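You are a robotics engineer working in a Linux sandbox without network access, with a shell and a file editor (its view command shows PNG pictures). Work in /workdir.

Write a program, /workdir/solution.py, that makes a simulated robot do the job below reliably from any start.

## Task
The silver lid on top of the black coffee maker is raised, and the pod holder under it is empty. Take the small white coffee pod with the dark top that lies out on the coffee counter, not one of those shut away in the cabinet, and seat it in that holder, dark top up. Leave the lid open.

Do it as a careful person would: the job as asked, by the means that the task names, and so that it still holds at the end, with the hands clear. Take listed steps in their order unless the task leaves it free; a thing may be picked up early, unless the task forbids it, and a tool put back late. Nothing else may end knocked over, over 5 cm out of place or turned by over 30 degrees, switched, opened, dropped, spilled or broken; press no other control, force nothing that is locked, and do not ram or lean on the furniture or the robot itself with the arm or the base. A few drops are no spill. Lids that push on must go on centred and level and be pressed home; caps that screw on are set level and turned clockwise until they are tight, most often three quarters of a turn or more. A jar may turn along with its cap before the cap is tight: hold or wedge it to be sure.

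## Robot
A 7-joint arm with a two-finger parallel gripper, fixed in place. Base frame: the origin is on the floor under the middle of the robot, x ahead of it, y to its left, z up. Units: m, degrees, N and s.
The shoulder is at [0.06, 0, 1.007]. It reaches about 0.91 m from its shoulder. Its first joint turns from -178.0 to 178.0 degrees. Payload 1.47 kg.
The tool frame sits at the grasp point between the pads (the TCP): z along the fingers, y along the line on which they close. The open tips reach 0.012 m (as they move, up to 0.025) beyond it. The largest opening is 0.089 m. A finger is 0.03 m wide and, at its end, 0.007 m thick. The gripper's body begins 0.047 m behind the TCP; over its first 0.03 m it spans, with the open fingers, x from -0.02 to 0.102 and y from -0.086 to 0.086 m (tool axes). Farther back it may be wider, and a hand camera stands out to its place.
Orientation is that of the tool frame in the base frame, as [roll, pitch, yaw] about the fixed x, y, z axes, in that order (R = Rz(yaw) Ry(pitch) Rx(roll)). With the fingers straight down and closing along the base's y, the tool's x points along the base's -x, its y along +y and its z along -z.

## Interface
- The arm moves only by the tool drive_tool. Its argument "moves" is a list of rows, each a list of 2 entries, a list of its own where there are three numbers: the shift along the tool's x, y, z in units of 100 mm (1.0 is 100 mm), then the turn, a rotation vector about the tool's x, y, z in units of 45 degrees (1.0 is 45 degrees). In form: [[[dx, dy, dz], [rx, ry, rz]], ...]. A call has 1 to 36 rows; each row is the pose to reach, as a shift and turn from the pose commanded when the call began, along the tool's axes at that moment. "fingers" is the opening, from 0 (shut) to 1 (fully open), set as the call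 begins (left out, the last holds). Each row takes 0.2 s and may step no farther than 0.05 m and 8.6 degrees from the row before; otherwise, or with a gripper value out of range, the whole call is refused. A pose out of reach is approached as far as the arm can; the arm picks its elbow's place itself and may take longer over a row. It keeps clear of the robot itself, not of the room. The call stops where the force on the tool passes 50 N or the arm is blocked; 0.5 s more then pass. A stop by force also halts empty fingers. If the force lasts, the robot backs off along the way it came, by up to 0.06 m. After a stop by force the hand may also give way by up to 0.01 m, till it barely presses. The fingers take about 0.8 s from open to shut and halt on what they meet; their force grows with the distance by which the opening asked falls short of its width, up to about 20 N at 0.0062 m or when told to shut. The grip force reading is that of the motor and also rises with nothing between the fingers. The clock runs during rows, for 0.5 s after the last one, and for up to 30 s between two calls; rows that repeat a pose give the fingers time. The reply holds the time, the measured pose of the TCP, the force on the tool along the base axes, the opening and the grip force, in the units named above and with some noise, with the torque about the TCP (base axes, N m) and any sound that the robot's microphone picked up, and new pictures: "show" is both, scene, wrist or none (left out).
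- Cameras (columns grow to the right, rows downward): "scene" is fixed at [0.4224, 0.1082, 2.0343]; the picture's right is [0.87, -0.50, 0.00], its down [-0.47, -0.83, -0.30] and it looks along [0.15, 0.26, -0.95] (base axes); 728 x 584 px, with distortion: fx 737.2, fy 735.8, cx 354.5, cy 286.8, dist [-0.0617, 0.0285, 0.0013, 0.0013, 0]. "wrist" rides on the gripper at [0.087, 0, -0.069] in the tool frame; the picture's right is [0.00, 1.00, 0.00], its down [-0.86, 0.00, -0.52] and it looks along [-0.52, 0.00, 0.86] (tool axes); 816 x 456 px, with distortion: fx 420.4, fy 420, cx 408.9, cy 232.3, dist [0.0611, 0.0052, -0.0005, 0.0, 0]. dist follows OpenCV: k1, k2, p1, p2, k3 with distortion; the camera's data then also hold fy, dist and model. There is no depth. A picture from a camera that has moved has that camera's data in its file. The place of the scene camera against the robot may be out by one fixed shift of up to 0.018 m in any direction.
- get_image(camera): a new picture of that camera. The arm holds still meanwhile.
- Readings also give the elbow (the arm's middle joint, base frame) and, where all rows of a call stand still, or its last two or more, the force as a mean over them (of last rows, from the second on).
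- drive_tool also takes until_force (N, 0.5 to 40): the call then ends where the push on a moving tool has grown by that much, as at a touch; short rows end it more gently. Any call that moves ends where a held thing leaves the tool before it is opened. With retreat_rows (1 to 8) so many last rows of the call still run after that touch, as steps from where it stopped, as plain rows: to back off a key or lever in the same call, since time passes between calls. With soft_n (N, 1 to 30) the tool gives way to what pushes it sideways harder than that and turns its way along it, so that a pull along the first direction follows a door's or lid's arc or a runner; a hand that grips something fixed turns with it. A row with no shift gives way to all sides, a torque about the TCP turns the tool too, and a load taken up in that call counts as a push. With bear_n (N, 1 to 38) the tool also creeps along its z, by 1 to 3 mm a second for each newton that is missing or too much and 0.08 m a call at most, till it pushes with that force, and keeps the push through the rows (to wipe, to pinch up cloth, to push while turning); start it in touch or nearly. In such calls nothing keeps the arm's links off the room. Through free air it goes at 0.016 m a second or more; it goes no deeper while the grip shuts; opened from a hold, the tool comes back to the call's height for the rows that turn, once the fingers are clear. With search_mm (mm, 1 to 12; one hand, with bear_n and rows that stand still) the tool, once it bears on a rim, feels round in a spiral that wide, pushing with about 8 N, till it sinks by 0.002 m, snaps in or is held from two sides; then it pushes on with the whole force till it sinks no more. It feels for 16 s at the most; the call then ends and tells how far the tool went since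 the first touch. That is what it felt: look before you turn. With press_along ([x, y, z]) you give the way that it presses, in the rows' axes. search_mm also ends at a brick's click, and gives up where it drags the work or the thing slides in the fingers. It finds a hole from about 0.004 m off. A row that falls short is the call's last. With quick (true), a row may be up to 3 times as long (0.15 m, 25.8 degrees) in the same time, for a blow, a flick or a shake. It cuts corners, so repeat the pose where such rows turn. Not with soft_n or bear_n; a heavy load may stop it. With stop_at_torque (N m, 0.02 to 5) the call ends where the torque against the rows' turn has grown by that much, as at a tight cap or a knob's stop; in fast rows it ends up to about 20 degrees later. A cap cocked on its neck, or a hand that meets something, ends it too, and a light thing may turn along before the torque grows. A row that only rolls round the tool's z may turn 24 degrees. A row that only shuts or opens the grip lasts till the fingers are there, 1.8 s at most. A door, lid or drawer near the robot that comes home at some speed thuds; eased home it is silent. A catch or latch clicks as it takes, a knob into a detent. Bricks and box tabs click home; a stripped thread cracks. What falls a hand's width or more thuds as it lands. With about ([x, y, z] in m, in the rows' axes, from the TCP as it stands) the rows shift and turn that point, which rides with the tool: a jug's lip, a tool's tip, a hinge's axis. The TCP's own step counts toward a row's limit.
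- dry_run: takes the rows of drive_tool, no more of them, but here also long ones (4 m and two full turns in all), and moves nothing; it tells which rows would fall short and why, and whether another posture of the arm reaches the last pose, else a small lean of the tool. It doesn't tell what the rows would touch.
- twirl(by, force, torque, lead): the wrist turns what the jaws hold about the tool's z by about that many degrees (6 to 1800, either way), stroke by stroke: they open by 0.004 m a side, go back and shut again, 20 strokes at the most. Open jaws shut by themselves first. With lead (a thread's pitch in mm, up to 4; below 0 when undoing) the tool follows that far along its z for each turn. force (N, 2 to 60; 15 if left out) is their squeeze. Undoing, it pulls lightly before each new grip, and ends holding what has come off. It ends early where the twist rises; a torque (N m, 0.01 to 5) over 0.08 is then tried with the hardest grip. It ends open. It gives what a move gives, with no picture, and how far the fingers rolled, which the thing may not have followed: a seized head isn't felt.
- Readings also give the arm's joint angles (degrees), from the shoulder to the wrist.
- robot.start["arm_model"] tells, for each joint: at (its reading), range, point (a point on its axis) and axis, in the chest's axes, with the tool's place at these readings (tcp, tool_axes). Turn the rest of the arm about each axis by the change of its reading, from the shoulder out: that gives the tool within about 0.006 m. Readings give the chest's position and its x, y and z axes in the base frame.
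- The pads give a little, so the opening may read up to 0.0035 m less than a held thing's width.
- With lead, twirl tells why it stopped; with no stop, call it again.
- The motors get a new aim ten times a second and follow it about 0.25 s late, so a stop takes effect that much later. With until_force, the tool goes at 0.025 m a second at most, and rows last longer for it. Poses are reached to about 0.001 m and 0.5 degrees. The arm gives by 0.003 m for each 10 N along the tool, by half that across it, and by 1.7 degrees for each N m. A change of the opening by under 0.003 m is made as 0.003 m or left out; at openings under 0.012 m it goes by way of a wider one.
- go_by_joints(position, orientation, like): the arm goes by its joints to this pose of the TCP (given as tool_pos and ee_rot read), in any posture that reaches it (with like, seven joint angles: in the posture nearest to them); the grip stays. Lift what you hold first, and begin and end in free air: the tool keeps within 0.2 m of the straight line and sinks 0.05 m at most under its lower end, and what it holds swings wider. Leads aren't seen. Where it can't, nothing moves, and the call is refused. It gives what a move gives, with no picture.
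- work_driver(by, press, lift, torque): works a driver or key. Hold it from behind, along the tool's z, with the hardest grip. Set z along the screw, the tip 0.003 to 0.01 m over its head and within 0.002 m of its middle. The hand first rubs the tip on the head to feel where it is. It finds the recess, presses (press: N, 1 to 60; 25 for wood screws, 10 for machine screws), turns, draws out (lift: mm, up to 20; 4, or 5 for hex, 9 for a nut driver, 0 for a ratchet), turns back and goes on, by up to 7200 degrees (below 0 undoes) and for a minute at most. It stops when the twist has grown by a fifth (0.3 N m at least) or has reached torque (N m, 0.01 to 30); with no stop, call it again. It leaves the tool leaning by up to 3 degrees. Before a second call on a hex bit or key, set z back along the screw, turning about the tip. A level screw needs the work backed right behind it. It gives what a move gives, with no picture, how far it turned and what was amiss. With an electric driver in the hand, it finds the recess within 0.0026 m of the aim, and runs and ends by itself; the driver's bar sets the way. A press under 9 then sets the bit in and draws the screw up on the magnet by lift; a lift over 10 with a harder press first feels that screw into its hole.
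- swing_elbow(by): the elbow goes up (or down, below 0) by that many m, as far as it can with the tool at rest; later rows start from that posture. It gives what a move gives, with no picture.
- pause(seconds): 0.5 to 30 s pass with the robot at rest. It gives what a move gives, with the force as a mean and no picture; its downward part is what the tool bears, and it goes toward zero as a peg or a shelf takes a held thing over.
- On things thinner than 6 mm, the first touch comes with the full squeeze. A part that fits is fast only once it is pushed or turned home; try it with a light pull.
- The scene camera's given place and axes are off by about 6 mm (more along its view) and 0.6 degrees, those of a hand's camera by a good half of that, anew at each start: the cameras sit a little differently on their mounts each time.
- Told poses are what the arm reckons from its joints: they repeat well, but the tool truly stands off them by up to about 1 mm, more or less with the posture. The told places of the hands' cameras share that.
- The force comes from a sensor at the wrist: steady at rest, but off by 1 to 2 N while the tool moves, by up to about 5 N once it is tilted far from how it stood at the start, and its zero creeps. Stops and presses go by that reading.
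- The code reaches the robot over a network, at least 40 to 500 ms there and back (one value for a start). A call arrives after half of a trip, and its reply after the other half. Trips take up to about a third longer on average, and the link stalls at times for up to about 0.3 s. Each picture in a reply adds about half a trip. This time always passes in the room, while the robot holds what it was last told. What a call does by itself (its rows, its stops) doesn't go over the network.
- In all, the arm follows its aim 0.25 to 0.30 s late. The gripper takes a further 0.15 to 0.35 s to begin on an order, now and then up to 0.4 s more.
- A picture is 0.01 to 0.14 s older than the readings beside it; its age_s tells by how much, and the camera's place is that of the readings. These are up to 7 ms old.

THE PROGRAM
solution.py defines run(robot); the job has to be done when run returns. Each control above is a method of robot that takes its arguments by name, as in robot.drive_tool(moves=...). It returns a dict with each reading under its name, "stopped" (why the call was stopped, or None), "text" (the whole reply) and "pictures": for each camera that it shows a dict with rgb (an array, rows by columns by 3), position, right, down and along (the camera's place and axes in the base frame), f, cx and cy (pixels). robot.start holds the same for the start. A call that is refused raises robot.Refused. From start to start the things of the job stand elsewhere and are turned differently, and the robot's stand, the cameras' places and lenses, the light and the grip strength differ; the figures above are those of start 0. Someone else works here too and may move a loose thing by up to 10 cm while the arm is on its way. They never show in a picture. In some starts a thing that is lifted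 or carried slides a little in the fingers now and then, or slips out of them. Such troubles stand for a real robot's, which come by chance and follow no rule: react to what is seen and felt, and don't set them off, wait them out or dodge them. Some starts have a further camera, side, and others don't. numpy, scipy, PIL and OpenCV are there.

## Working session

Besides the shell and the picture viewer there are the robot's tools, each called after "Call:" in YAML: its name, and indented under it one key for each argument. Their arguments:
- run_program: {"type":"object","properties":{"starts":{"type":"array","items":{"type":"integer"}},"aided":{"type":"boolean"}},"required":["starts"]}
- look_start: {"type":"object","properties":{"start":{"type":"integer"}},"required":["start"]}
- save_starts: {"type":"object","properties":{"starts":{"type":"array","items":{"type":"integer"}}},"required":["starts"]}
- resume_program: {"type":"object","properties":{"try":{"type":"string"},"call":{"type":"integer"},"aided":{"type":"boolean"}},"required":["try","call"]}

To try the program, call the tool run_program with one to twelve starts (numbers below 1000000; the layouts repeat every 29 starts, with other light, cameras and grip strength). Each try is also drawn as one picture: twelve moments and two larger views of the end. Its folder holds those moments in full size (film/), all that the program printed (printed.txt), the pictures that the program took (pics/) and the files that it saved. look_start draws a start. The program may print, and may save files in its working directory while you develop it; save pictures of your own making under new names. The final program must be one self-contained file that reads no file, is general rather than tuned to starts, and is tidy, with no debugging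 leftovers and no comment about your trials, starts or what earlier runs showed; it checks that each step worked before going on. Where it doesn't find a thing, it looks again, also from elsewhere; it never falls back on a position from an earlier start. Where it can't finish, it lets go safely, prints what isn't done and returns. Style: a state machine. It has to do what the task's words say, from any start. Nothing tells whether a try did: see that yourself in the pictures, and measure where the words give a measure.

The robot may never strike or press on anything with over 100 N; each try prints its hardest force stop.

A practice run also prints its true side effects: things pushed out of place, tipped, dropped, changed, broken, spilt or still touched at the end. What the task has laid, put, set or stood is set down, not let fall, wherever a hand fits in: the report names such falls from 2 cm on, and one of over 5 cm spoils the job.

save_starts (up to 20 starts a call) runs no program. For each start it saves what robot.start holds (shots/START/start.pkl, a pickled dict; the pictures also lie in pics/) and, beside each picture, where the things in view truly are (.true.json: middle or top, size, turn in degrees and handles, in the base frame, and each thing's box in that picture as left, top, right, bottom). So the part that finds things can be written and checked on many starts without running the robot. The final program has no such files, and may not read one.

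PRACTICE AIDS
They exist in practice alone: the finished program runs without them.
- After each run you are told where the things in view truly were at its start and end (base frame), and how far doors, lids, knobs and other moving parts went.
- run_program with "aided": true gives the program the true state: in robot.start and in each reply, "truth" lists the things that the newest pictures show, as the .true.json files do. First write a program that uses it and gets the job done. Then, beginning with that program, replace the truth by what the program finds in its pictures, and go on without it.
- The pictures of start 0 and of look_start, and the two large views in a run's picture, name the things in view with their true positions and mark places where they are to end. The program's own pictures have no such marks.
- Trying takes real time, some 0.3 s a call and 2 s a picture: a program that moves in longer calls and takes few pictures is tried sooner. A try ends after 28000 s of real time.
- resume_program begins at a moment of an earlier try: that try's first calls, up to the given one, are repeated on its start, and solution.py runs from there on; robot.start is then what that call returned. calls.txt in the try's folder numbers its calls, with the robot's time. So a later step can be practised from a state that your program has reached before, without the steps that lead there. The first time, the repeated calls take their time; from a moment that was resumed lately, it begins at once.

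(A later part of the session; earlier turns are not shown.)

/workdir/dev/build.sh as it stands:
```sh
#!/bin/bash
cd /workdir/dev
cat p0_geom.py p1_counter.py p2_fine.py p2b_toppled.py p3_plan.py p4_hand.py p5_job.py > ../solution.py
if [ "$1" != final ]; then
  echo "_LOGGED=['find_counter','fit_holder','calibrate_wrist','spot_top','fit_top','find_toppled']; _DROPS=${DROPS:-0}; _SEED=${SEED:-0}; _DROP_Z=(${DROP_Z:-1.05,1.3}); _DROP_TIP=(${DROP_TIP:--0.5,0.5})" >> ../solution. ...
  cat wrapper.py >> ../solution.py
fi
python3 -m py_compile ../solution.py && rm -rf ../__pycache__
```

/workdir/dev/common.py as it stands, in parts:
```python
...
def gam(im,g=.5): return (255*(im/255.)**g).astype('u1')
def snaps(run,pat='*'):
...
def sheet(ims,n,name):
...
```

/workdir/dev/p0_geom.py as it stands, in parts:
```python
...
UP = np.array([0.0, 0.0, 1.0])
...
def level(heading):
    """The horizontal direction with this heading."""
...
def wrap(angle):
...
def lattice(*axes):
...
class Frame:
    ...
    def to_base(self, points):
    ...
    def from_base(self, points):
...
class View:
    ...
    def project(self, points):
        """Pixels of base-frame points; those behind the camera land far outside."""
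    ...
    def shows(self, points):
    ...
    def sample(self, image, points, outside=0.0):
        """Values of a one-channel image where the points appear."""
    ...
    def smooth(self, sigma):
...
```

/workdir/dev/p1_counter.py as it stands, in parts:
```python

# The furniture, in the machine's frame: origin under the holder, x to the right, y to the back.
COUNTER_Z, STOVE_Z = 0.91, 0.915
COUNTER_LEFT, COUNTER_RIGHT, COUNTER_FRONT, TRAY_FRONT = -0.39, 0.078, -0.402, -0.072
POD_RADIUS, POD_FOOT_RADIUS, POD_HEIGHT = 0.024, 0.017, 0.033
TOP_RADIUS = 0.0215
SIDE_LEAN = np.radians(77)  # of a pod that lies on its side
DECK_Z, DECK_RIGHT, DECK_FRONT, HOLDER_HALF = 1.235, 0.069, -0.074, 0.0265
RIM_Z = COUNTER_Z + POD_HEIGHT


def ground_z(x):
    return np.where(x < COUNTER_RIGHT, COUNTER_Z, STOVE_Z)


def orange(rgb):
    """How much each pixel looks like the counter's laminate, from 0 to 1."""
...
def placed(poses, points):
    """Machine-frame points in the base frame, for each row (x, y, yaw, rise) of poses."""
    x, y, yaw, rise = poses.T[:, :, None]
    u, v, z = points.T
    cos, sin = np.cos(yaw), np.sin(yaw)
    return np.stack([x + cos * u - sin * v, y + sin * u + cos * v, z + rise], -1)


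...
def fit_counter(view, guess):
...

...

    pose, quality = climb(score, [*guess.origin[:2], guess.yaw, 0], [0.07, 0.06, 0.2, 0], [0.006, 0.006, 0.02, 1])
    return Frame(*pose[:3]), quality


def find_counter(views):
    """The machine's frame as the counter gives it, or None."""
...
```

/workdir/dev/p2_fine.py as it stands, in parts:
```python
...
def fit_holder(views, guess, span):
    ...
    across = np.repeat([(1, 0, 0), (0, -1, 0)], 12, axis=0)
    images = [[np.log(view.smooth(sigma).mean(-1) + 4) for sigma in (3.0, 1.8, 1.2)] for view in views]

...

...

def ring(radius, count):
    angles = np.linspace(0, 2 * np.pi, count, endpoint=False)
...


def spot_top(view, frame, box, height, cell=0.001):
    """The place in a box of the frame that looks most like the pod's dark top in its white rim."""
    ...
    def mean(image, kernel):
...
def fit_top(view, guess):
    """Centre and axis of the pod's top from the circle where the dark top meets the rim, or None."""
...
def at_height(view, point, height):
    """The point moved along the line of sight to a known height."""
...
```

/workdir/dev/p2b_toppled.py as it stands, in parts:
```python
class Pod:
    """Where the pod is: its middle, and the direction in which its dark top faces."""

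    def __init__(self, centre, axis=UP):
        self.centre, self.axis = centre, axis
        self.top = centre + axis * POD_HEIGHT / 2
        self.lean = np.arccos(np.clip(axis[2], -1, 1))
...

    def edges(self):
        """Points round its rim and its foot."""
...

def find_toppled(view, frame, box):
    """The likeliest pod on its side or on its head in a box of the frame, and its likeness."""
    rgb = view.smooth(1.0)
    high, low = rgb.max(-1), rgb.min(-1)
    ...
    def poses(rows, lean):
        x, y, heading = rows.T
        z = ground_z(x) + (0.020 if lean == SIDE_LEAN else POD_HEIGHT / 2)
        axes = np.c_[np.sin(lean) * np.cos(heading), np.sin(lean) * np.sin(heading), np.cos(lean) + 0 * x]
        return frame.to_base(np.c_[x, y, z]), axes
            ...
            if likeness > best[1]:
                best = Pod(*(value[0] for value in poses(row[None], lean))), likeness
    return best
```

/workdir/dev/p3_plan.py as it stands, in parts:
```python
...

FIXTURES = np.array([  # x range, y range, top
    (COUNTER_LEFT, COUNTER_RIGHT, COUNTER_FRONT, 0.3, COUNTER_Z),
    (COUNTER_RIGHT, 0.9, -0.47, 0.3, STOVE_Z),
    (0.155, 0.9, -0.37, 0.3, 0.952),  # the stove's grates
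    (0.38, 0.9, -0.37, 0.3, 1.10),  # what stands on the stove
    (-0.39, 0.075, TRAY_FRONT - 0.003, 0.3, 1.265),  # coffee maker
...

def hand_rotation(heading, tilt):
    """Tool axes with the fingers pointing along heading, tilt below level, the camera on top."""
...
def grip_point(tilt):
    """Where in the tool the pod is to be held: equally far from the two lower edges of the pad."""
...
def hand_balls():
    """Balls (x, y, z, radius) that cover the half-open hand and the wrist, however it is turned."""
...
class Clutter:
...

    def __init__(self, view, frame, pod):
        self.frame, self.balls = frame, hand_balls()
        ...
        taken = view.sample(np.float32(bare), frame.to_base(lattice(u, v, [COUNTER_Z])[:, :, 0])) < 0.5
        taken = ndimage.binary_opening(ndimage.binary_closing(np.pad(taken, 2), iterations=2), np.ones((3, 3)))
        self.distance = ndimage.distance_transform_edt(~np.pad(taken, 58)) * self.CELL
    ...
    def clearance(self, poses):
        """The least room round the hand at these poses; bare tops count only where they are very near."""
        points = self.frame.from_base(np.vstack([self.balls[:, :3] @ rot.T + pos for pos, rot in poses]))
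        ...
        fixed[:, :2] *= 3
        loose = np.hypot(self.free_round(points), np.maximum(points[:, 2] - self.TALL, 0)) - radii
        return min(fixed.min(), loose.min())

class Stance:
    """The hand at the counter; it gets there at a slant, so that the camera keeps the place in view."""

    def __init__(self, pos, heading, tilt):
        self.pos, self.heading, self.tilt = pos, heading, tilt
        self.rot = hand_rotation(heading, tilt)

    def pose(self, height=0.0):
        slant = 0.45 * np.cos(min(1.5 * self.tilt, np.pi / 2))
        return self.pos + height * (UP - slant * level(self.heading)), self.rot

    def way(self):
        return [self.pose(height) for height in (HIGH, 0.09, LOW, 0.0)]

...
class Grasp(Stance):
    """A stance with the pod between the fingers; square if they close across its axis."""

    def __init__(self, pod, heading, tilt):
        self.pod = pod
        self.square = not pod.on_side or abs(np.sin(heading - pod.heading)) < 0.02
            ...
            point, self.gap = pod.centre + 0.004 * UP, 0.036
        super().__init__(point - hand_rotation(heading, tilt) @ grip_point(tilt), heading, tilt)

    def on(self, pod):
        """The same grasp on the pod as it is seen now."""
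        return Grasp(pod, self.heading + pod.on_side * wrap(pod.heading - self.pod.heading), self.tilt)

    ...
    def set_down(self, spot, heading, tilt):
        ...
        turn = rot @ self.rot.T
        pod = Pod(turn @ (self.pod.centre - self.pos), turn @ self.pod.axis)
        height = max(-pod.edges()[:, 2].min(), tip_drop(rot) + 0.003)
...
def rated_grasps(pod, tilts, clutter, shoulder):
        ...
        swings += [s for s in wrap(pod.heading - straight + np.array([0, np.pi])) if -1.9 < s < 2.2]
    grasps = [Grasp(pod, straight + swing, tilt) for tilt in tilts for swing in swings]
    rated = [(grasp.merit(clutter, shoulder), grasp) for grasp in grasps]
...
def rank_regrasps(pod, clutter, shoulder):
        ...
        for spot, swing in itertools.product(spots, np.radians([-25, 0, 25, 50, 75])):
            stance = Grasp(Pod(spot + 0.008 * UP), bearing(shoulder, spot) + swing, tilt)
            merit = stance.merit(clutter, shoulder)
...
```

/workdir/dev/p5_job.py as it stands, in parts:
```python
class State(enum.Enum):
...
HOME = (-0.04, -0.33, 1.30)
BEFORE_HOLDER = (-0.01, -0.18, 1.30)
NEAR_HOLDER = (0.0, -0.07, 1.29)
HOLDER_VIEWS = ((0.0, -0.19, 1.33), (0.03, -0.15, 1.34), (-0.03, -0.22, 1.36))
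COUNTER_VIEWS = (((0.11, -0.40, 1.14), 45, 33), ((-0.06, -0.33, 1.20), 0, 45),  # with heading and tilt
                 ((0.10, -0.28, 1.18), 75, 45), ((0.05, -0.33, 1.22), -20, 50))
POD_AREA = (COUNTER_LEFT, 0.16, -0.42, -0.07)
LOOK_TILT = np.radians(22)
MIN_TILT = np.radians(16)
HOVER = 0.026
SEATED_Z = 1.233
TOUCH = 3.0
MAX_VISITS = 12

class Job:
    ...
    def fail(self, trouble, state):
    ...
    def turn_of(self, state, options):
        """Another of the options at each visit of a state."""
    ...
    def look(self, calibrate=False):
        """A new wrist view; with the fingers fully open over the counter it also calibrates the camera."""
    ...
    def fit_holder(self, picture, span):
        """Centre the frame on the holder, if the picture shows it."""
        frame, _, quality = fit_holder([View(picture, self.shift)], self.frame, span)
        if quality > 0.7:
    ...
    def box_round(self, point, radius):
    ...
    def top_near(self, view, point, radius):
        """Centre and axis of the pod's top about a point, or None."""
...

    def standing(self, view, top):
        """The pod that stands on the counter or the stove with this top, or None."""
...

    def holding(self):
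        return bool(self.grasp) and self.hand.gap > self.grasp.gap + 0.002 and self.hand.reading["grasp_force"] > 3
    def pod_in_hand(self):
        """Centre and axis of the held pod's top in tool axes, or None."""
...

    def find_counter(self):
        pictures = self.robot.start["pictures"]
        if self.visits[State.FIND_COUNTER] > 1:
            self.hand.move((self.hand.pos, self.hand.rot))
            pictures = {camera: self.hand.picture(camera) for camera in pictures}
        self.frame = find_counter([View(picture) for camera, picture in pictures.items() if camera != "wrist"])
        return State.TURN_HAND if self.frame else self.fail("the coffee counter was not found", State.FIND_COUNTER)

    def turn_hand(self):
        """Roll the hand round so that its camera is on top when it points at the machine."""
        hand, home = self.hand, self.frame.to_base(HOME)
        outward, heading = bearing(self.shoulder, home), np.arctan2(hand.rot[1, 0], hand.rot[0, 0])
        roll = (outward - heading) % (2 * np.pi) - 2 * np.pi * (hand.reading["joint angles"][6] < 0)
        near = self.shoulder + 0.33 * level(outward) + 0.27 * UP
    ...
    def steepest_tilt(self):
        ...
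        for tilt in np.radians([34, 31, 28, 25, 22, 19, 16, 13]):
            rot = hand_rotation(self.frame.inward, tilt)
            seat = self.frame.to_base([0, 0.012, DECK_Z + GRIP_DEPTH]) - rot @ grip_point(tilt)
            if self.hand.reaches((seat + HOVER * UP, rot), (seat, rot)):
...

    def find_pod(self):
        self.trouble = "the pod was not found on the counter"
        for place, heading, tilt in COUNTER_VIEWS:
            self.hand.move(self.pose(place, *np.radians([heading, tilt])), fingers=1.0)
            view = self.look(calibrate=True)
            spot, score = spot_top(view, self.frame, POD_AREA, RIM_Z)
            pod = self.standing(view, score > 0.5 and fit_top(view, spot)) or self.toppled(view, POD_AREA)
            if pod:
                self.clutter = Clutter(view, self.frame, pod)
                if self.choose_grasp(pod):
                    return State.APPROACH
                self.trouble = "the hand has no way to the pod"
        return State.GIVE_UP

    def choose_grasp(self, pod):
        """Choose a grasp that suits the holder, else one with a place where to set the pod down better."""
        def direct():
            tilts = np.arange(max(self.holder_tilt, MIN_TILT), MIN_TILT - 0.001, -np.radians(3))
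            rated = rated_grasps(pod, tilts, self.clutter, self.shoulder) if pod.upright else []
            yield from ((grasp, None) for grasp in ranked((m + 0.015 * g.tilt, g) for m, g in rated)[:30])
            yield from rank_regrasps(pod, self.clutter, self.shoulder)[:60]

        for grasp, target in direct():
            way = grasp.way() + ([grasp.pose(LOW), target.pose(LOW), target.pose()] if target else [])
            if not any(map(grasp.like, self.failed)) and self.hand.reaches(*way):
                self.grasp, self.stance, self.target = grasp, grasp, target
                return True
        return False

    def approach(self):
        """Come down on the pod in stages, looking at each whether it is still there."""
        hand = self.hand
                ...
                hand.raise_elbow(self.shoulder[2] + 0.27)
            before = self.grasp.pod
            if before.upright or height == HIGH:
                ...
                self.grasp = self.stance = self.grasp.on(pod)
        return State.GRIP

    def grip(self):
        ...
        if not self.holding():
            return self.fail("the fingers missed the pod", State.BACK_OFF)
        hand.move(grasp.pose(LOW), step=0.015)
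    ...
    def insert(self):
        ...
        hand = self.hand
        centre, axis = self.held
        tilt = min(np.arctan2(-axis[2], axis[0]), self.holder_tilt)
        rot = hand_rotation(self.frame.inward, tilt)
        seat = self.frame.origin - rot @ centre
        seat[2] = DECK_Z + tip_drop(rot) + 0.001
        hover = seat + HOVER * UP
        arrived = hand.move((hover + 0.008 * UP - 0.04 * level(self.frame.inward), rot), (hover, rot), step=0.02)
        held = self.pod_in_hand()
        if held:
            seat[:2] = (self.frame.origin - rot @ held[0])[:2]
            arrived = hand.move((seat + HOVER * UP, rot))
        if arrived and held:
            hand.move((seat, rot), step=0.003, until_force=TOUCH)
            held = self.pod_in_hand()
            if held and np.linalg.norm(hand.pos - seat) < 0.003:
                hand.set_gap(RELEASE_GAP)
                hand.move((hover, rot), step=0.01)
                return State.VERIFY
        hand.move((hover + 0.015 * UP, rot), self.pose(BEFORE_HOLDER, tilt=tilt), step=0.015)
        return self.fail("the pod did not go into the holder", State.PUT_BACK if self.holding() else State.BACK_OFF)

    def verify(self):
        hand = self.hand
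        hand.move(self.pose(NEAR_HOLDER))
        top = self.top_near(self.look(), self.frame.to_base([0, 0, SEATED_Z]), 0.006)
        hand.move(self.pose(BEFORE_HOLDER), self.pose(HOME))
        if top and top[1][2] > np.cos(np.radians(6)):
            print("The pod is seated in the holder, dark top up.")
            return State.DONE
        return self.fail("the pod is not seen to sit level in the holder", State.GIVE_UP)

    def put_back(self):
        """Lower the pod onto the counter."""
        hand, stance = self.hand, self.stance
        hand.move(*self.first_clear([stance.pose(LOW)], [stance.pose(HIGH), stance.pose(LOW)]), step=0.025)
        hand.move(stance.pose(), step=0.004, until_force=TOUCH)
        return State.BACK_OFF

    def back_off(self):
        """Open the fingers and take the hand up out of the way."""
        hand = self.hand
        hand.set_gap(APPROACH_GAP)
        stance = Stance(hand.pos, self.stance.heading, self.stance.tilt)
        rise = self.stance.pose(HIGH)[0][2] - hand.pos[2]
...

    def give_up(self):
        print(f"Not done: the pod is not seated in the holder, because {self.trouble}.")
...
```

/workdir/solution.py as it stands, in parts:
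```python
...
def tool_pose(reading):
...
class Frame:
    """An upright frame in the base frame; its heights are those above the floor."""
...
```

View /workdir/runs/012_start10/film.png

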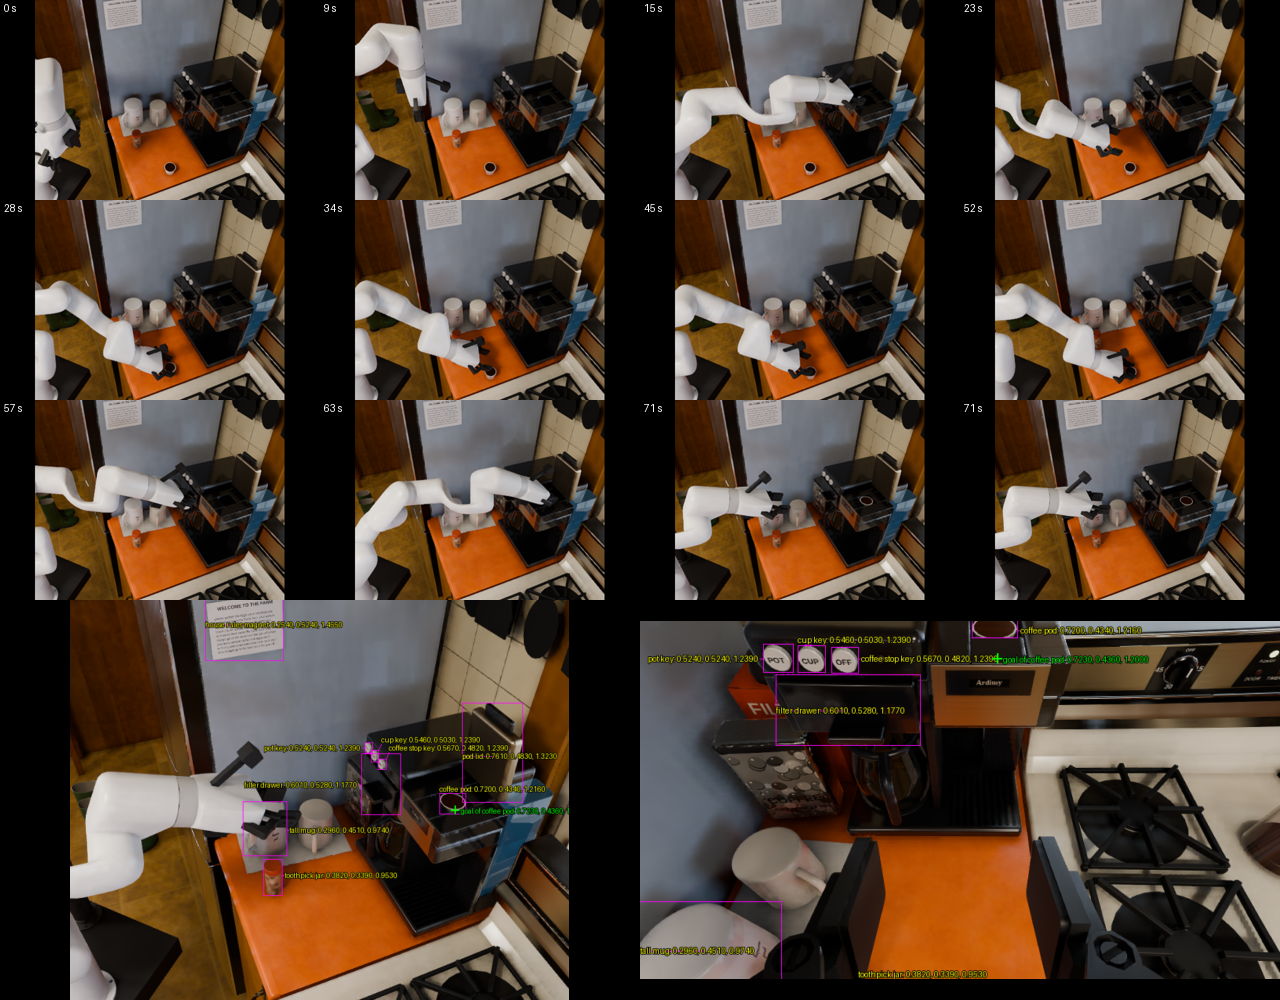

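```bash
cd /workdir/dev && cp -r /workdir/dev /workdir/dev_v012 && cat t_top.py t_counter.py t_bay.py && python3 - <<'E'
from common import *
ims=[]
for s in (0,4):
    for c in snaps(f'011_start{s}','*find_pod')[1:]:
        ims.append(cv2.resize(gam(c['rgb'],.6),None,fx=.5,fy=.5,interpolation=cv2.INTER_AREA))
sheet(ims,4,'t')
E
```

```text
from common import *
import sys,time
for f in ('p0_geom','p1_counter','p2_fine','p2b_toppled'): exec(open(f+'.py').read())
ims=[]
for run in sys.argv[1:]:
    s=int(run.split('start')[1]); h,y=holder(s); F=Frame(h[0],h[1],y); a=snaps(run,'*wrist_find_pod')
    shift,q=calibrate_wrist([(c,c['reading']) for c in snaps(run,'*turn_hand')+a[:1]])
    for c in a:
        v=View(c,shift); t=time.time(); p,l=find_toppled(v,F,(-.39,.16,-.44,-.08))
        tr=[(t_['centre'],t_['tilt']) for t_ in c['truth'] or [] if t_['name']=='coffee pod']
        print(run,'%.1fs'%(time.time()-t),'%.2f'%l,np.round(p.centre,3),round(np.degrees(p.lean)),round(np.degrees(p.heading)),tr)
        im=c['rgb'].copy(); px=v.project(p.edges()); 
        for q in px: cv2.circle(im,(int(round(q[0])),int(round(q[1]))),0,(0,255,0),-1)
        x,y_=np.clip(px.mean(0),60,[756,396]).astype(int); ims.append(cv2.resize(im[y_-60:y_+60,x-60:x+60],None,fx=1.6,fy=1.6))
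sheet(ims,8,'t')
from common import *
import time
exec(open('p0_geom.py').read()); exec(open('p1_counter.py').read())
E={}
def ev(views,h,y):
    G,sc=search_counter(views); F,q=max((fit_counter(v,G) for v in views),key=lambda f:f[1])
    return ((F.origin-h)[:2]@Rz(y)[:2,:2]*1e3).tolist()+[np.degrees(wrap(F.yaw-y)),sc,q*10]
for s in range(40):
    d,T=load(s); h,y=holder(s); out=[]
    if h is None: continue
    for cams in (['scene'],['scene','side'],['side']):
        if cams[-1] not in d['pictures']: continue
        t=time.time(); E.setdefault(str(cams),[]).append(ev([View(d['pictures'][c]) for c in cams],h,y))
print(time.time()-t)
for k,e in E.items(): print(k,np.percentile(e,[0,10,50,90,100],axis=0).T.round(1).tolist())
for s in (0,1): print(np.round(ev([View(snaps('004_start%d'%s,'*over*')[0])],*holder(s)),1))
from common import *
for f in ('p0_geom','p1_counter','p2_fine'): exec(open(f+'.py').read())
ims=[]
def plane(c,F,mk,ar,br,res=.001):
    a,b=np.meshgrid(np.arange(*ar,res),np.arange(br[1],br[0],-res))
    px=View(c).project(F.to_base(mk(a,b))).astype('f4')
    im=gam(cv2.remap(c['rgb'],px[...,0],px[...,1],cv2.INTER_CUBIC),.5)
    return grid(im,ar,br,res)
s=0; h,y=holder(s); F=Frame(h[0],h[1],y)
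c=snaps('007_start0','*carry')[1]
ims.append(plane(c,F,lambda a,b:np.stack([a,0*a-.074,b],-1),(-.27,.2),(.88,1.3)))
for s in range(40):
    d,T=load(s)
    if 'side' in d['pictures']:
        h,y=holder(s)
        if h is None: continue
        F=Frame(h[0],h[1],y); p=F.from_base(d['pictures']['side']['position']); print(s,np.round(p,2),end='; ')
        if len(ims)<3 and s>=6 and p[0]>.3:
            ims.append(plane(d['pictures']['side'],F,(lambda a,b:np.stack([0*a+.069,a,b],-1)) if len(ims)==1 else (lambda a,b:np.stack([a,0*a-.074,b],-1)),(-.2,.27) if len(ims)==1 else (-.27,.2),(.88,1.3)))
c=snaps('011_start4','*wrist_find_pod')[3]; h,y=holder(4); F=Frame(h[0],h[1],y)
ims.append(plane(c,F,lambda a,b:np.stack([a,b,0*a+.935],-1),(-.25,.22),(-.22,.2)))
d,T=load(0); h,y=holder(0); F=Frame(h[0],h[1],y)
ims.append(plane(d['pictures']['scene'],F,lambda a,b:np.stack([a,b,0*a+.92],-1),(-.05,.42),(-.22,.2)))
ims.append(cv2.resize(gam(snaps('007_start0','*carry')[0]['rgb'],.5)[:,150:660],(470,420)))
sheet(ims,3,'t')
```

View /workdir/pics/t.png

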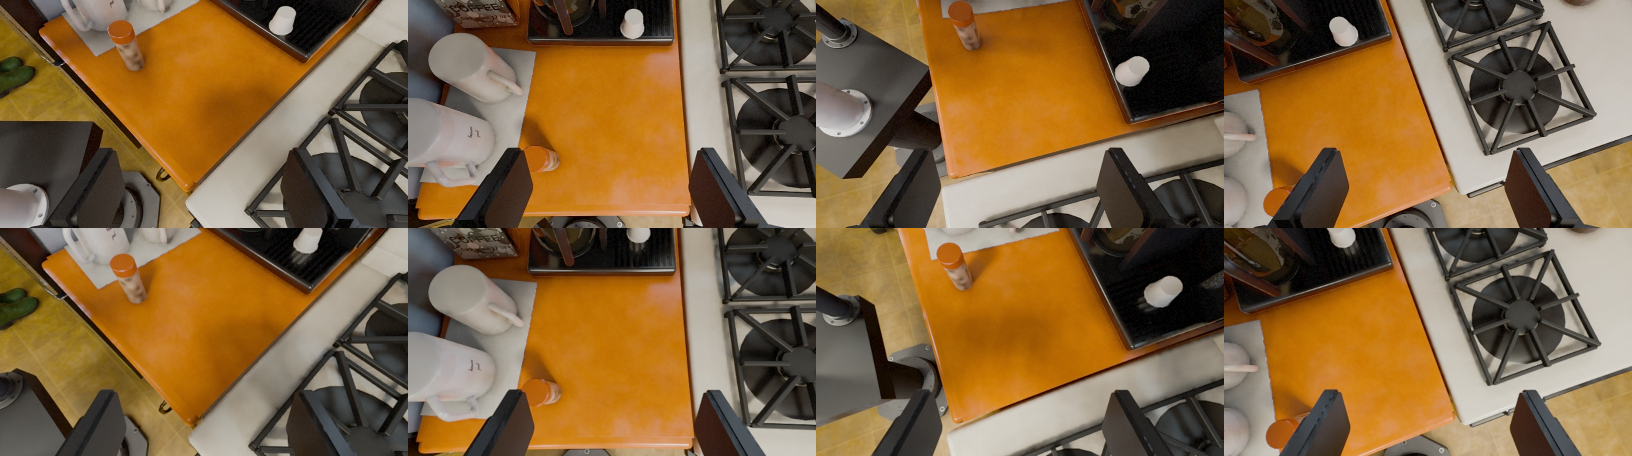

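```bash
cd /workdir/dev && python3 - <<'E'
import re
def sub(f,a,b,n=1):
    s=open(f).read(); assert s.count(a)>=1,(f,a); open(f,'w').write(s.replace(a,b) if n==0 else s.replace(a,b,n))
# ---- p1
sub('p1_counter.py','''# The furniture, in the machine's frame: origin under the holder, x to the right, y to the back.
COUNTER_Z, STOVE_Z = 0.91, 0.915
COUNTER_LEFT, COUNTER_RIGHT, COUNTER_FRONT, TRAY_FRONT = -0.39, 0.078, -0.402, -0.072
POD_RADIUS, POD_FOOT_RADIUS, POD_HEIGHT = 0.024, 0.017, 0.033
TOP_RADIUS = 0.0215
SIDE_LEAN = np.radians(77)  # of a pod that lies on its side
DECK_Z, DECK_RIGHT, DECK_FRONT, HOLDER_HALF = 1.235, 0.069, -0.074, 0.0265
RIM_Z = COUNTER_Z + POD_HEIGHT


def ground_z(x):
    return np.where(x < COUNTER_RIGHT, COUNTER_Z, STOVE_Z)
''','''
# The furniture, in the machine's frame: origin under the holder, x to the right, y to the back.
COUNTER_Z, STOVE_Z, TRAY_Z, DECK_Z = 0.91, 0.915, 0.936, 1.235
COUNTER_LEFT, COUNTER_RIGHT, COUNTER_FRONT, TRAY_FRONT = -0.39, 0.078, -0.402, -0.072
DECK_RIGHT, DECK_FRONT, HOLDER_HALF = 0.069, -0.074, 0.0265

Surface = collections.namedtuple("Surface", "box z")  # box: x range, y range
WORKTOPS = (Surface((COUNTER_LEFT, COUNTER_RIGHT, -0.41, TRAY_FRONT), COUNTER_Z),
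            Surface((COUNTER_RIGHT, 0.16, -0.44, 0.05), STOVE_Z),
            Surface((-0.22, DECK_RIGHT, TRAY_FRONT, 0.05), TRAY_Z))
DECK = Surface((-0.06, DECK_RIGHT, DECK_FRONT, 0.05), DECK_Z)

POD_RADIUS, POD_FOOT_RADIUS, POD_HEIGHT, TOP_RADIUS = 0.024, 0.017, 0.033, 0.0215
SIDE_LEAN, SIDE_HEIGHT = np.radians(77), 0.020  # of a pod that lies on its side, and of its middle
''')
# ---- p2b
sub('p2b_toppled.py','''    """Where the pod is: its middle, and the direction in which its dark top faces."""

    def __init__(self, centre, axis=UP):
        self.centre, self.axis = centre, axis
''','''    """Where the pod is: its middle, the direction in which its dark top faces, and the height it rests on."""

    def __init__(self, centre, axis, ground):
        self.centre, self.axis, self.ground = centre, axis, ground
''')
sub('p2b_toppled.py','''def find_toppled(view, frame, box):
    """The likeliest pod on its side or on its head in a box of the frame, and its likeness."""
''','''def find_standing(view, frame, surface):
    """The pod that stands dark top up on a surface, or None, and how sure that is."""
    rim_z = surface.z + POD_HEIGHT
    spot, score = spot_top(view, frame, surface.box, rim_z)
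    top = fit_top(view, spot) if score > 0.1 else None
    if not top or top[1][2] < np.cos(np.radians(15)) or abs(top[0][2] - rim_z) > 0.06 * (view.origin[2] - rim_z) + 0.004:
        return None, 0.0
    return Pod(at_height(view, top[0], rim_z) - POD_HEIGHT / 2 * UP, UP, surface.z), score


def find_toppled(view, frame, surface):
    """The likeliest pod on its side or on its head on a surface, and its likeness."""
    box = surface.box
''')
sub('p2b_toppled.py','''        z = ground_z(x) + (0.020 if lean == SIDE_LEAN else POD_HEIGHT / 2)
''','''        z = np.full_like(x, surface.z + (SIDE_HEIGHT if lean == SIDE_LEAN else POD_HEIGHT / 2))
''')
sub('p2b_toppled.py','''Pod(*(value[0] for value in poses(row[None], lean))), likeness''','''Pod(*(value[0] for value in poses(row[None], lean)), surface.z), likeness''')
# ---- p3
s=open('p3_plan.py').read()
a=s.index('FIXTURES = np.array'); b=s.index('def hand_rotation')
s=s[:a]+'''FIXTURES = np.array([  # x range, y range, z range
    (COUNTER_LEFT, COUNTER_RIGHT, COUNTER_FRONT, 0.3, 0, COUNTER_Z),
    (COUNTER_RIGHT, 0.9, -0.47, 0.3, 0, STOVE_Z),
    (0.155, 0.9, -0.37, 0.3, 0, 0.952),  # the stove's grates
    (0.38, 0.9, -0.37, 0.3, 0, 1.10),  # what stands on the stove
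    (-0.39, 0.9, 0.058, 0.3, 0, 1.45),  # the stove's panel, the machine's back and its lid
    (-0.225, DECK_RIGHT, TRAY_FRONT, 0.3, 0, TRAY_Z),
    (-0.07, DECK_RIGHT, DECK_FRONT, 0.3, 1.15, DECK_Z),
    (-0.23, -0.068, -0.078, 0.3, 1.135, 1.27),  # the machine's filter side
    (-0.23, -0.075, -0.055, 0.3, 0, 1.135),  # its carafe
    (-0.19, -0.11, -0.108, 0.0, 0, 1.21),  # handles of the carafe and the filter drawer
    (-0.39, -0.225, -0.078, 0.3, 0, 1.20),  # packets beside the machine
    (-1.2, COUNTER_LEFT, -0.52, 0.3, 0, 2.0)])  # fridge


'''+s[b:]
a=s.index('    def __init__(self, view, frame, pod):'); b=s.index('        taken = ndimage.binary_opening')
s=s[:a]+'''    def __init__(self, views, frame, pod):
        self.frame, self.balls = frame, hand_balls()
        self.corner = np.array([COUNTER_LEFT, COUNTER_FRONT + 0.012])
        u = np.arange(self.corner[0], COUNTER_RIGHT - 0.01, self.CELL)
        v = np.arange(self.corner[1], TRAY_FRONT - 0.015, self.CELL)
        cells = frame.to_base(lattice(u, v, [COUNTER_Z])[:, :, 0])
        taken = np.ones(cells.shape[:2], bool)
        for view in views:
            r, g, b = np.moveaxis(view.smooth(1.0), -1, 0)
            bare = np.uint8((g - b < 0.52 * (r - b)) & (r - b > 0.76 * r) & (r > 35))
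            if view.shows(pod.centre):
                outline = cv2.convexHull(np.int32(view.project(pod.edges())))
                cv2.fillConvexPoly(bare, outline, 1)
                cv2.polylines(bare, [outline], True, 1, 9)
            taken &= view.sample(np.float32(bare), cells) < 0.5
'''+s[b:]
a=s.index('        """The least room round the hand'); b=s.index('        loose = np.hypot')
s=s[:a]+'''        """The least room round the hand at these poses; a top under it counts only where it is very near."""
        points = self.frame.from_base(np.vstack([self.balls[:, :3] @ rot.T + pos for pos, rot in poses]))
        radii = np.tile(self.balls[:, 3], len(poses))
        apart = np.maximum(np.maximum(FIXTURES[:, ::2] - points[:, None], points[:, None] - FIXTURES[:, 1::2]), 0)
        over = np.linalg.norm(apart[..., :2], axis=-1) < 0.5 * (points[:, 2:] - FIXTURES[:, 5])
        fixed = (np.linalg.norm(apart, axis=-1) - radii[:, None]) * np.where(over, 3, 1)
'''+s[b:]
a=s.index('class Stance:'); b=s.index('    def way(self):')
s=s[:a]+'''class Stance:
    """The hand at work; it gets there at a slant that keeps the place in view, or flat to pass under things."""

    def __init__(self, pos, heading, tilt, flat=False):
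        self.pos, self.heading, self.tilt, self.flat = pos, heading, tilt, flat
        self.rot = hand_rotation(heading, tilt)

    def pose(self, height=0.0):
        slant = 0.45 * np.cos(min(1.5 * self.tilt, np.pi / 2))
        rise, back = (0.6 * height, 1.3 * height) if self.flat else (height, slant * height)
        return self.pos + rise * UP - back * level(self.heading), self.rot

'''+s[b:]
s=s.replace('''    def __init__(self, pod, heading, tilt):
        self.pod = pod''','''    def __init__(self, pod, heading, tilt, flat=False):
        self.pod = pod''').replace('@ grip_point(tilt), heading, tilt)','@ grip_point(tilt), heading, tilt, flat)')
s=s.replace('wrap(pod.heading - self.pod.heading), self.tilt)','wrap(pod.heading - self.pod.heading), self.tilt, self.flat)')
s=s.replace('pod = Pod(turn @ (self.pod.centre - self.pos), turn @ self.pod.axis)','pod = Pod(turn @ (self.pod.centre - self.pos), turn @ self.pod.axis, COUNTER_Z)')
s=s.replace('''    grasps = [Grasp(pod, straight + swing, tilt) for tilt in tilts for swing in swings]''','''    flat = clutter.frame.from_base(pod.centre)[1] > TRAY_FRONT - 0.01
    grasps = [Grasp(pod, straight + swing, tilt, flat) for tilt in tilts for swing in swings]''')
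s=s.replace('Grasp(Pod(spot + 0.008 * UP), bearing','Grasp(Pod(spot + 0.008 * UP, UP, COUNTER_Z), bearing')
open('p3_plan.py','w').write(s)
E
grep -n "def fit_holder" -A32 p2_fine.py | head -5; cat kin.py | head -40; cat t_log.py
```

```text
35:def fit_holder(views, guess, span):
36-    """Machine frame and deck height from the black square recess and the outline of the deck round it."""
37-    run = np.linspace(-0.021, 0.021, 8)
38-    rim, outward = [], []
39-    for out in np.array([(1, 0, 0), (-1, 0, 0), (0, 1, 0), (0, -1, 0)]):
from common import *
from scipy.spatial.transform import Rotation as Rot
from scipy.optimize import least_squares
class Arm:
    def __init__(s,st):
        m=st['arm_model']; s.at=np.array(m['at']); s.rng=np.array(m['range'])
        c=np.array(st['chest position']); s.pt=np.array(m['point'])+c; s.ax=np.array(m['axis']); s.ax/=np.linalg.norm(s.ax,axis=1)[:,None]
        s.tcp=np.array(m['tcp'])+c; s.R=np.array(m['tool_axes']).T
    def fk(s,q):
        R=np.eye(3); t=np.zeros(3); P=[];A=[]
        for i in range(7):
            P.append(R@s.pt[i]+t); A.append(R@s.ax[i])
            Ri=Rot.from_rotvec(s.ax[i]*np.radians(q[i]-s.at[i])).as_matrix()
            t=t+R@(s.pt[i]-Ri@s.pt[i]); R=R@Ri
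        return R@s.tcp+t,R@s.R,np.array(P),np.array(A)
def tool(head,tilt):
    z=np.array([np.cos(head)*np.cos(tilt),np.sin(head)*np.cos(tilt),-np.sin(tilt)])
    x=np.array([np.cos(head)*np.sin(tilt),np.sin(head)*np.sin(tilt),np.cos(tilt)])
    return np.stack([x,np.cross(z,x),z],1)
from common import *
import sys,re,os
for f in ('p0_geom',): exec(open(f+'.py').read())
for d in sorted(sum([glob.glob(f'/workdir/runs/{r}_start*') for r in sys.argv[1:]],[])):
    t=open(d+'/log.txt').read(); s=int(d.split('start')[-1])
    fr=re.findall(r"fit_holder \(\('F', \[([-\d.]+), ([-\d.]+)\], np.float64\(([-\d.]+)",t)
    if not fr: continue
    F=Frame(float(fr[-1][0]),float(fr[-1][1]),np.radians(float(fr[-1][2])))
    E=F.from_base([eval(e) for e in re.findall(r'elb (\[[^\]]*\])',t)])
    dist=np.hypot(np.maximum(E[:,0]+.39,0),np.maximum(-.52-E[:,1],0))
    pods=re.findall(r'snap \d+ wrist \[\((\[[^\]]*\])',t.split('\nGRIP')[0])
    print(d.split('/')[-1],'elbow-fridge %.2f minz %.2f'%(dist.min(),E[:,2].min()),sorted(set(pods)) if len(set(pods))>1 else '', end=' | ')
    try: print(np.round(np.array(eval(pods[0]))-load(s)[1]['coffee pod']['centre'],3)[:2])
    except Exception as e: print()
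```

```bash
cd /workdir/dev && python3 - <<'E'
s=open('p5_job.py').read()
def rep(a,b):
    global s
    assert s.count(a)==1,a; s=s.replace(a,b)
def between(a,b,new):
    global s
    i=s.index(a); j=s.index(b,i); s=s[:i]+new+s[j:]
between('COUNTER_VIEWS = ','LOOK_TILT =','''SEATED_VIEWS = (NEAR_HOLDER, (0.0, -0.05, 1.32), (0.02, -0.09, 1.31))
POD_VIEWS = (((0.11, -0.40, 1.14), 45, 33, WORKTOPS),  # with heading, tilt and the surfaces to search
             ((0.05, -0.23, 1.11), 0, 18, WORKTOPS),
             ((0.10, -0.28, 1.18), 75, 45, WORKTOPS),
             ((-0.06, -0.33, 1.20), 0, 45, WORKTOPS),
             ((0.05, -0.33, 1.22), -20, 50, WORKTOPS),
             ((0.0, -0.11, 1.34), 0, 22, (DECK,)))
LOOKOUTS = ((0.0, 0.0, 0.12), (-0.04, 0.10, 0.15), (-0.04, -0.10, 0.15))  # shifts from where the hand starts

''')
rep('MAX_VISITS = 12','MAX_VISITS = 20')
between('    def standing(self','    def holding','''    def pod_on(self, view, surfaces):
        """The pod on one of the surfaces, or None."""
        for find, least in ((find_standing, 0.5), (find_toppled, 0.8)):
            pod, score = max((find(view, self.frame, surface) for surface in surfaces), key=lambda found: found[1])
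            if score > least:
                return pod
        return None

    def pod_again(self, view, pod, leeway):
        """The pod as it is seen now, if it has stayed where it was."""
        find, least = (find_standing, 0.1) if pod.upright else (find_toppled, 0.8)
        seen, score = find(view, self.frame, Surface(self.box_round(pod.centre, leeway), pod.ground))
        return seen if score > least and np.linalg.norm(seen.top - pod.top) < leeway else None

''')
between('    def find_counter(self):','    def turn_hand','''    def find_counter(self):
        """Find the counter in the fixed cameras; failing that, move the hand aside and look with its camera too."""
        pictures = self.robot.start["pictures"]
        if self.visits[State.FIND_COUNTER] == 1:
            views = [View(picture) for camera, picture in pictures.items() if camera != "wrist"]
        else:
            pos, rot = tool_pose(self.robot.start)
            self.hand.move((pos + self.turn_of(State.FIND_COUNTER, LOOKOUTS), rot))
            views = [View(self.hand.picture(camera)) for camera in pictures]
        self.frame = find_counter(views)
        return State.TURN_HAND if self.frame else self.fail("the coffee counter was not found", State.FIND_COUNTER)

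''')
between('    def find_pod(self):','    def approach','''    def find_pod(self):
        """Look from one place after another till the pod is seen and the hand has a way to it."""
        views, pod = [], None
        for place, heading, tilt, surfaces in POD_VIEWS:
            self.hand.move(self.pose(place, *np.radians([heading, tilt])), fingers=1.0)
            views.append(self.look(calibrate=not views))
            pod = self.pod_on(views[-1], surfaces) or pod
            if pod:
                self.clutter = Clutter(views, self.frame, pod)
                if self.choose_grasp(pod):
                    return State.APPROACH
        return self.fail("the hand has no way to the pod" if pod else "the pod was not found", State.GIVE_UP)

    def plans(self, pod):
        """Grasps that suit the holder, then grasps with a stance in which to set the pod down better."""
        if pod.upright:
            tilts = np.arange(max(self.holder_tilt, MIN_TILT), MIN_TILT - 0.001, -np.radians(3))
            rated = rated_grasps(pod, tilts, self.clutter, self.shoulder)
            yield from ranked((merit + 0.015 * grasp.tilt, (grasp, None)) for merit, grasp in rated)[:30]
        yield from rank_regrasps(pod, self.clutter, self.shoulder)[:60]

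    def choose_grasp(self, pod):
        """Take the first plan that has not failed before and is in reach; tells whether there is one."""
        for grasp, target in self.plans(pod):
            way = grasp.way() + ([grasp.pose(LOW), target.pose(LOW), target.pose()] if target else [])
            if not any(map(grasp.like, self.failed)) and self.hand.reaches(*way):
                self.grasp, self.stance, self.target = grasp, grasp, target
                return True
        return False

''')
between('            before = self.grasp.pod','        return State.GRIP','''            if self.grasp.pod.upright or height == HIGH:
                pod = self.pod_again(self.look(calibrate=height == HIGH), self.grasp.pod, leeway)
                if not pod:
                    return self.fail("the pod was no longer seen in its place", State.BACK_OFF)
                self.grasp = self.stance = self.grasp.on(pod)
''')
rep('''            return self.fail("the fingers missed the pod"''','''            self.failed.append(grasp)
            return self.fail("the fingers missed the pod"''')
between('        centre, axis = self.held\n','        rot = hand_rotation(self.frame.inward, tilt)\n        seat = self.frame.origin','''        centre, axis = self.held
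        tilt = np.clip(np.arctan2(-axis[2], axis[0]), np.radians(12), self.holder_tilt)
''')
between('        hover = seat + HOVER * UP\n','    def put_back','''        hover = seat + HOVER * UP
        if (rot @ axis)[2] < np.cos(np.radians(20)):
            return self.fail("the pod has turned in the fingers", State.PUT_BACK)
        arrived = hand.move((hover + 0.008 * UP - 0.04 * level(self.frame.inward), rot), (hover, rot), step=0.02)
        held = arrived and self.pod_in_hand()
        if held:
            seat[:2] = (self.frame.origin - rot @ held[0])[:2]
            if hand.move((seat + HOVER * UP, rot)):
                hand.move((seat, rot), step=0.003, until_force=TOUCH)
            if self.holding() and np.linalg.norm(hand.pos - seat) < 0.003:
                hand.set_gap(RELEASE_GAP)
                hand.move((hover, rot), step=0.01)
                return State.VERIFY
        above = np.array([*hand.pos[:2], hover[2] + 0.02])
        hand.move((above, hand.rot), (above - 0.12 * level(self.frame.inward), hand.rot), step=0.015)
        if not self.holding():
            return self.fail("the pod slipped out of the fingers", State.VERIFY)
        self.holder_picture = None
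        return self.fail("the pod did not go into the holder", State.PUT_BACK)

    def verify(self):
        """See that the pod's top lies level in the middle of the holder, and take the hand clear."""
        hand, seated = self.hand, False
        for place in SEATED_VIEWS[self.slipped:]:
            hand.move(self.pose(place))
            top = self.top_near(self.look(), self.frame.to_base([0, 0, SEATED_Z]), 0.006)
            seated = bool(top) and top[1][2] > np.cos(np.radians(6)) and abs(top[0][2] - SEATED_Z) < 0.008
            if seated:
                break
        hand.move(self.pose(BEFORE_HOLDER), self.pose(HOME))
        if not seated:
            return self.fail("the pod is not seen to sit level in the holder", State.FIND_POD)
        print("The pod is seated in the holder, dark top up.")
        return State.DONE

''')
rep('SEATED_VIEWS[self.slipped:]','SEATED_VIEWS')
rep('SEATED_VIEWS = (NEAR_HOLDER, (0.0, -0.05, 1.32), (0.02, -0.09, 1.31))','SEATED_VIEWS = ((0.0, -0.06, 1.31), (0.02, -0.09, 1.31), (0.0, -0.04, 1.33))')
between('        stance = Stance(hand.pos, self.stance.heading','    def give_up','''        top = self.stance.pose(HIGH)[0]
        way = top - self.stance.pos
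        if hand.pos[2] < top[2]:
            hand.move((hand.pos + way * (top[2] - hand.pos[2]) / way[2], hand.rot), step=0.02)
        return State.FIND_POD if self.holder_picture else State.FIND_HOLDER

''')
open('p5_job.py','w').write(s)
s=open('p2_fine.py').read()
between('def fit_holder','    run = np.linspace','''def fit_holder(view, guess, span):
    """Machine frame from the black square recess and the outline of the deck round it, and how well it fits."""
''')
between('    images = [[np.log(view.smooth(sigma).mean','def ring','''    images = [np.log(view.smooth(sigma).mean(-1) + 4) for sigma in (3.0, 1.8, 1.2)]

    def score(poses, round_):
        image, offset = images[min(round_, 2)], (0.004, 0.0025, 0.0015)[min(round_, 2)]

        def contrast(points, way):
            beyond = view.sample(image, placed(poses, points + offset * way), np.nan)
            within = view.sample(image, placed(poses, points - offset * way), np.nan)
            return np.tanh(np.nan_to_num(beyond - within) / 0.8)

        return contrast(rim, outward).mean(-1) + 0.3 * np.abs(contrast(border, across)).mean(-1)

    pose, _ = climb(score, [*guess.origin[:2], guess.yaw], [span, span, 0.06], [0.003, 0.003, 0.02], rounds=2)
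    pose, quality = climb(lambda poses, k: score(poses, k + 2), pose, [0.004, 0.004, 0.02], [0.001, 0.001, 0.01])
    return Frame(*pose), quality


''')
open('p2_fine.py','w').write(s)
s=open('p1_counter.py').read()
rep('each row (x, y, yaw, rise) of poses','each row (x, y, yaw) of poses')
rep('x, y, yaw, rise = poses','x, y, yaw = poses')
rep('z + rise], -1)','z + 0 * x], -1)')
rep('[*guess.origin[:2], guess.yaw, 0], [0.07, 0.06, 0.2, 0], [0.006, 0.006, 0.02, 1])\n    return Frame(*pose[:3])','[*guess.origin[:2], guess.yaw], [0.07, 0.06, 0.2], [0.006, 0.006, 0.02])\n    return Frame(*pose)')
open('p1_counter.py','w').write(s)
s=open('p5_job.py').read()
rep('frame, _, quality = fit_holder([View(picture, self.shift)], self.frame, span)','frame, quality = fit_holder(View(picture, self.shift), self.frame, span)')
open('p5_job.py','w').write(s)
E
sed -i "s/'spot_top','fit_top','find_toppled'/'find_standing','fit_top','find_toppled'/" build.sh
DROPS=2 DROP_Z=1.0,1.3 ./build.sh; grep -n "RIM_Z\|ground_z" ../solution.py
```

```text
(no output)
```

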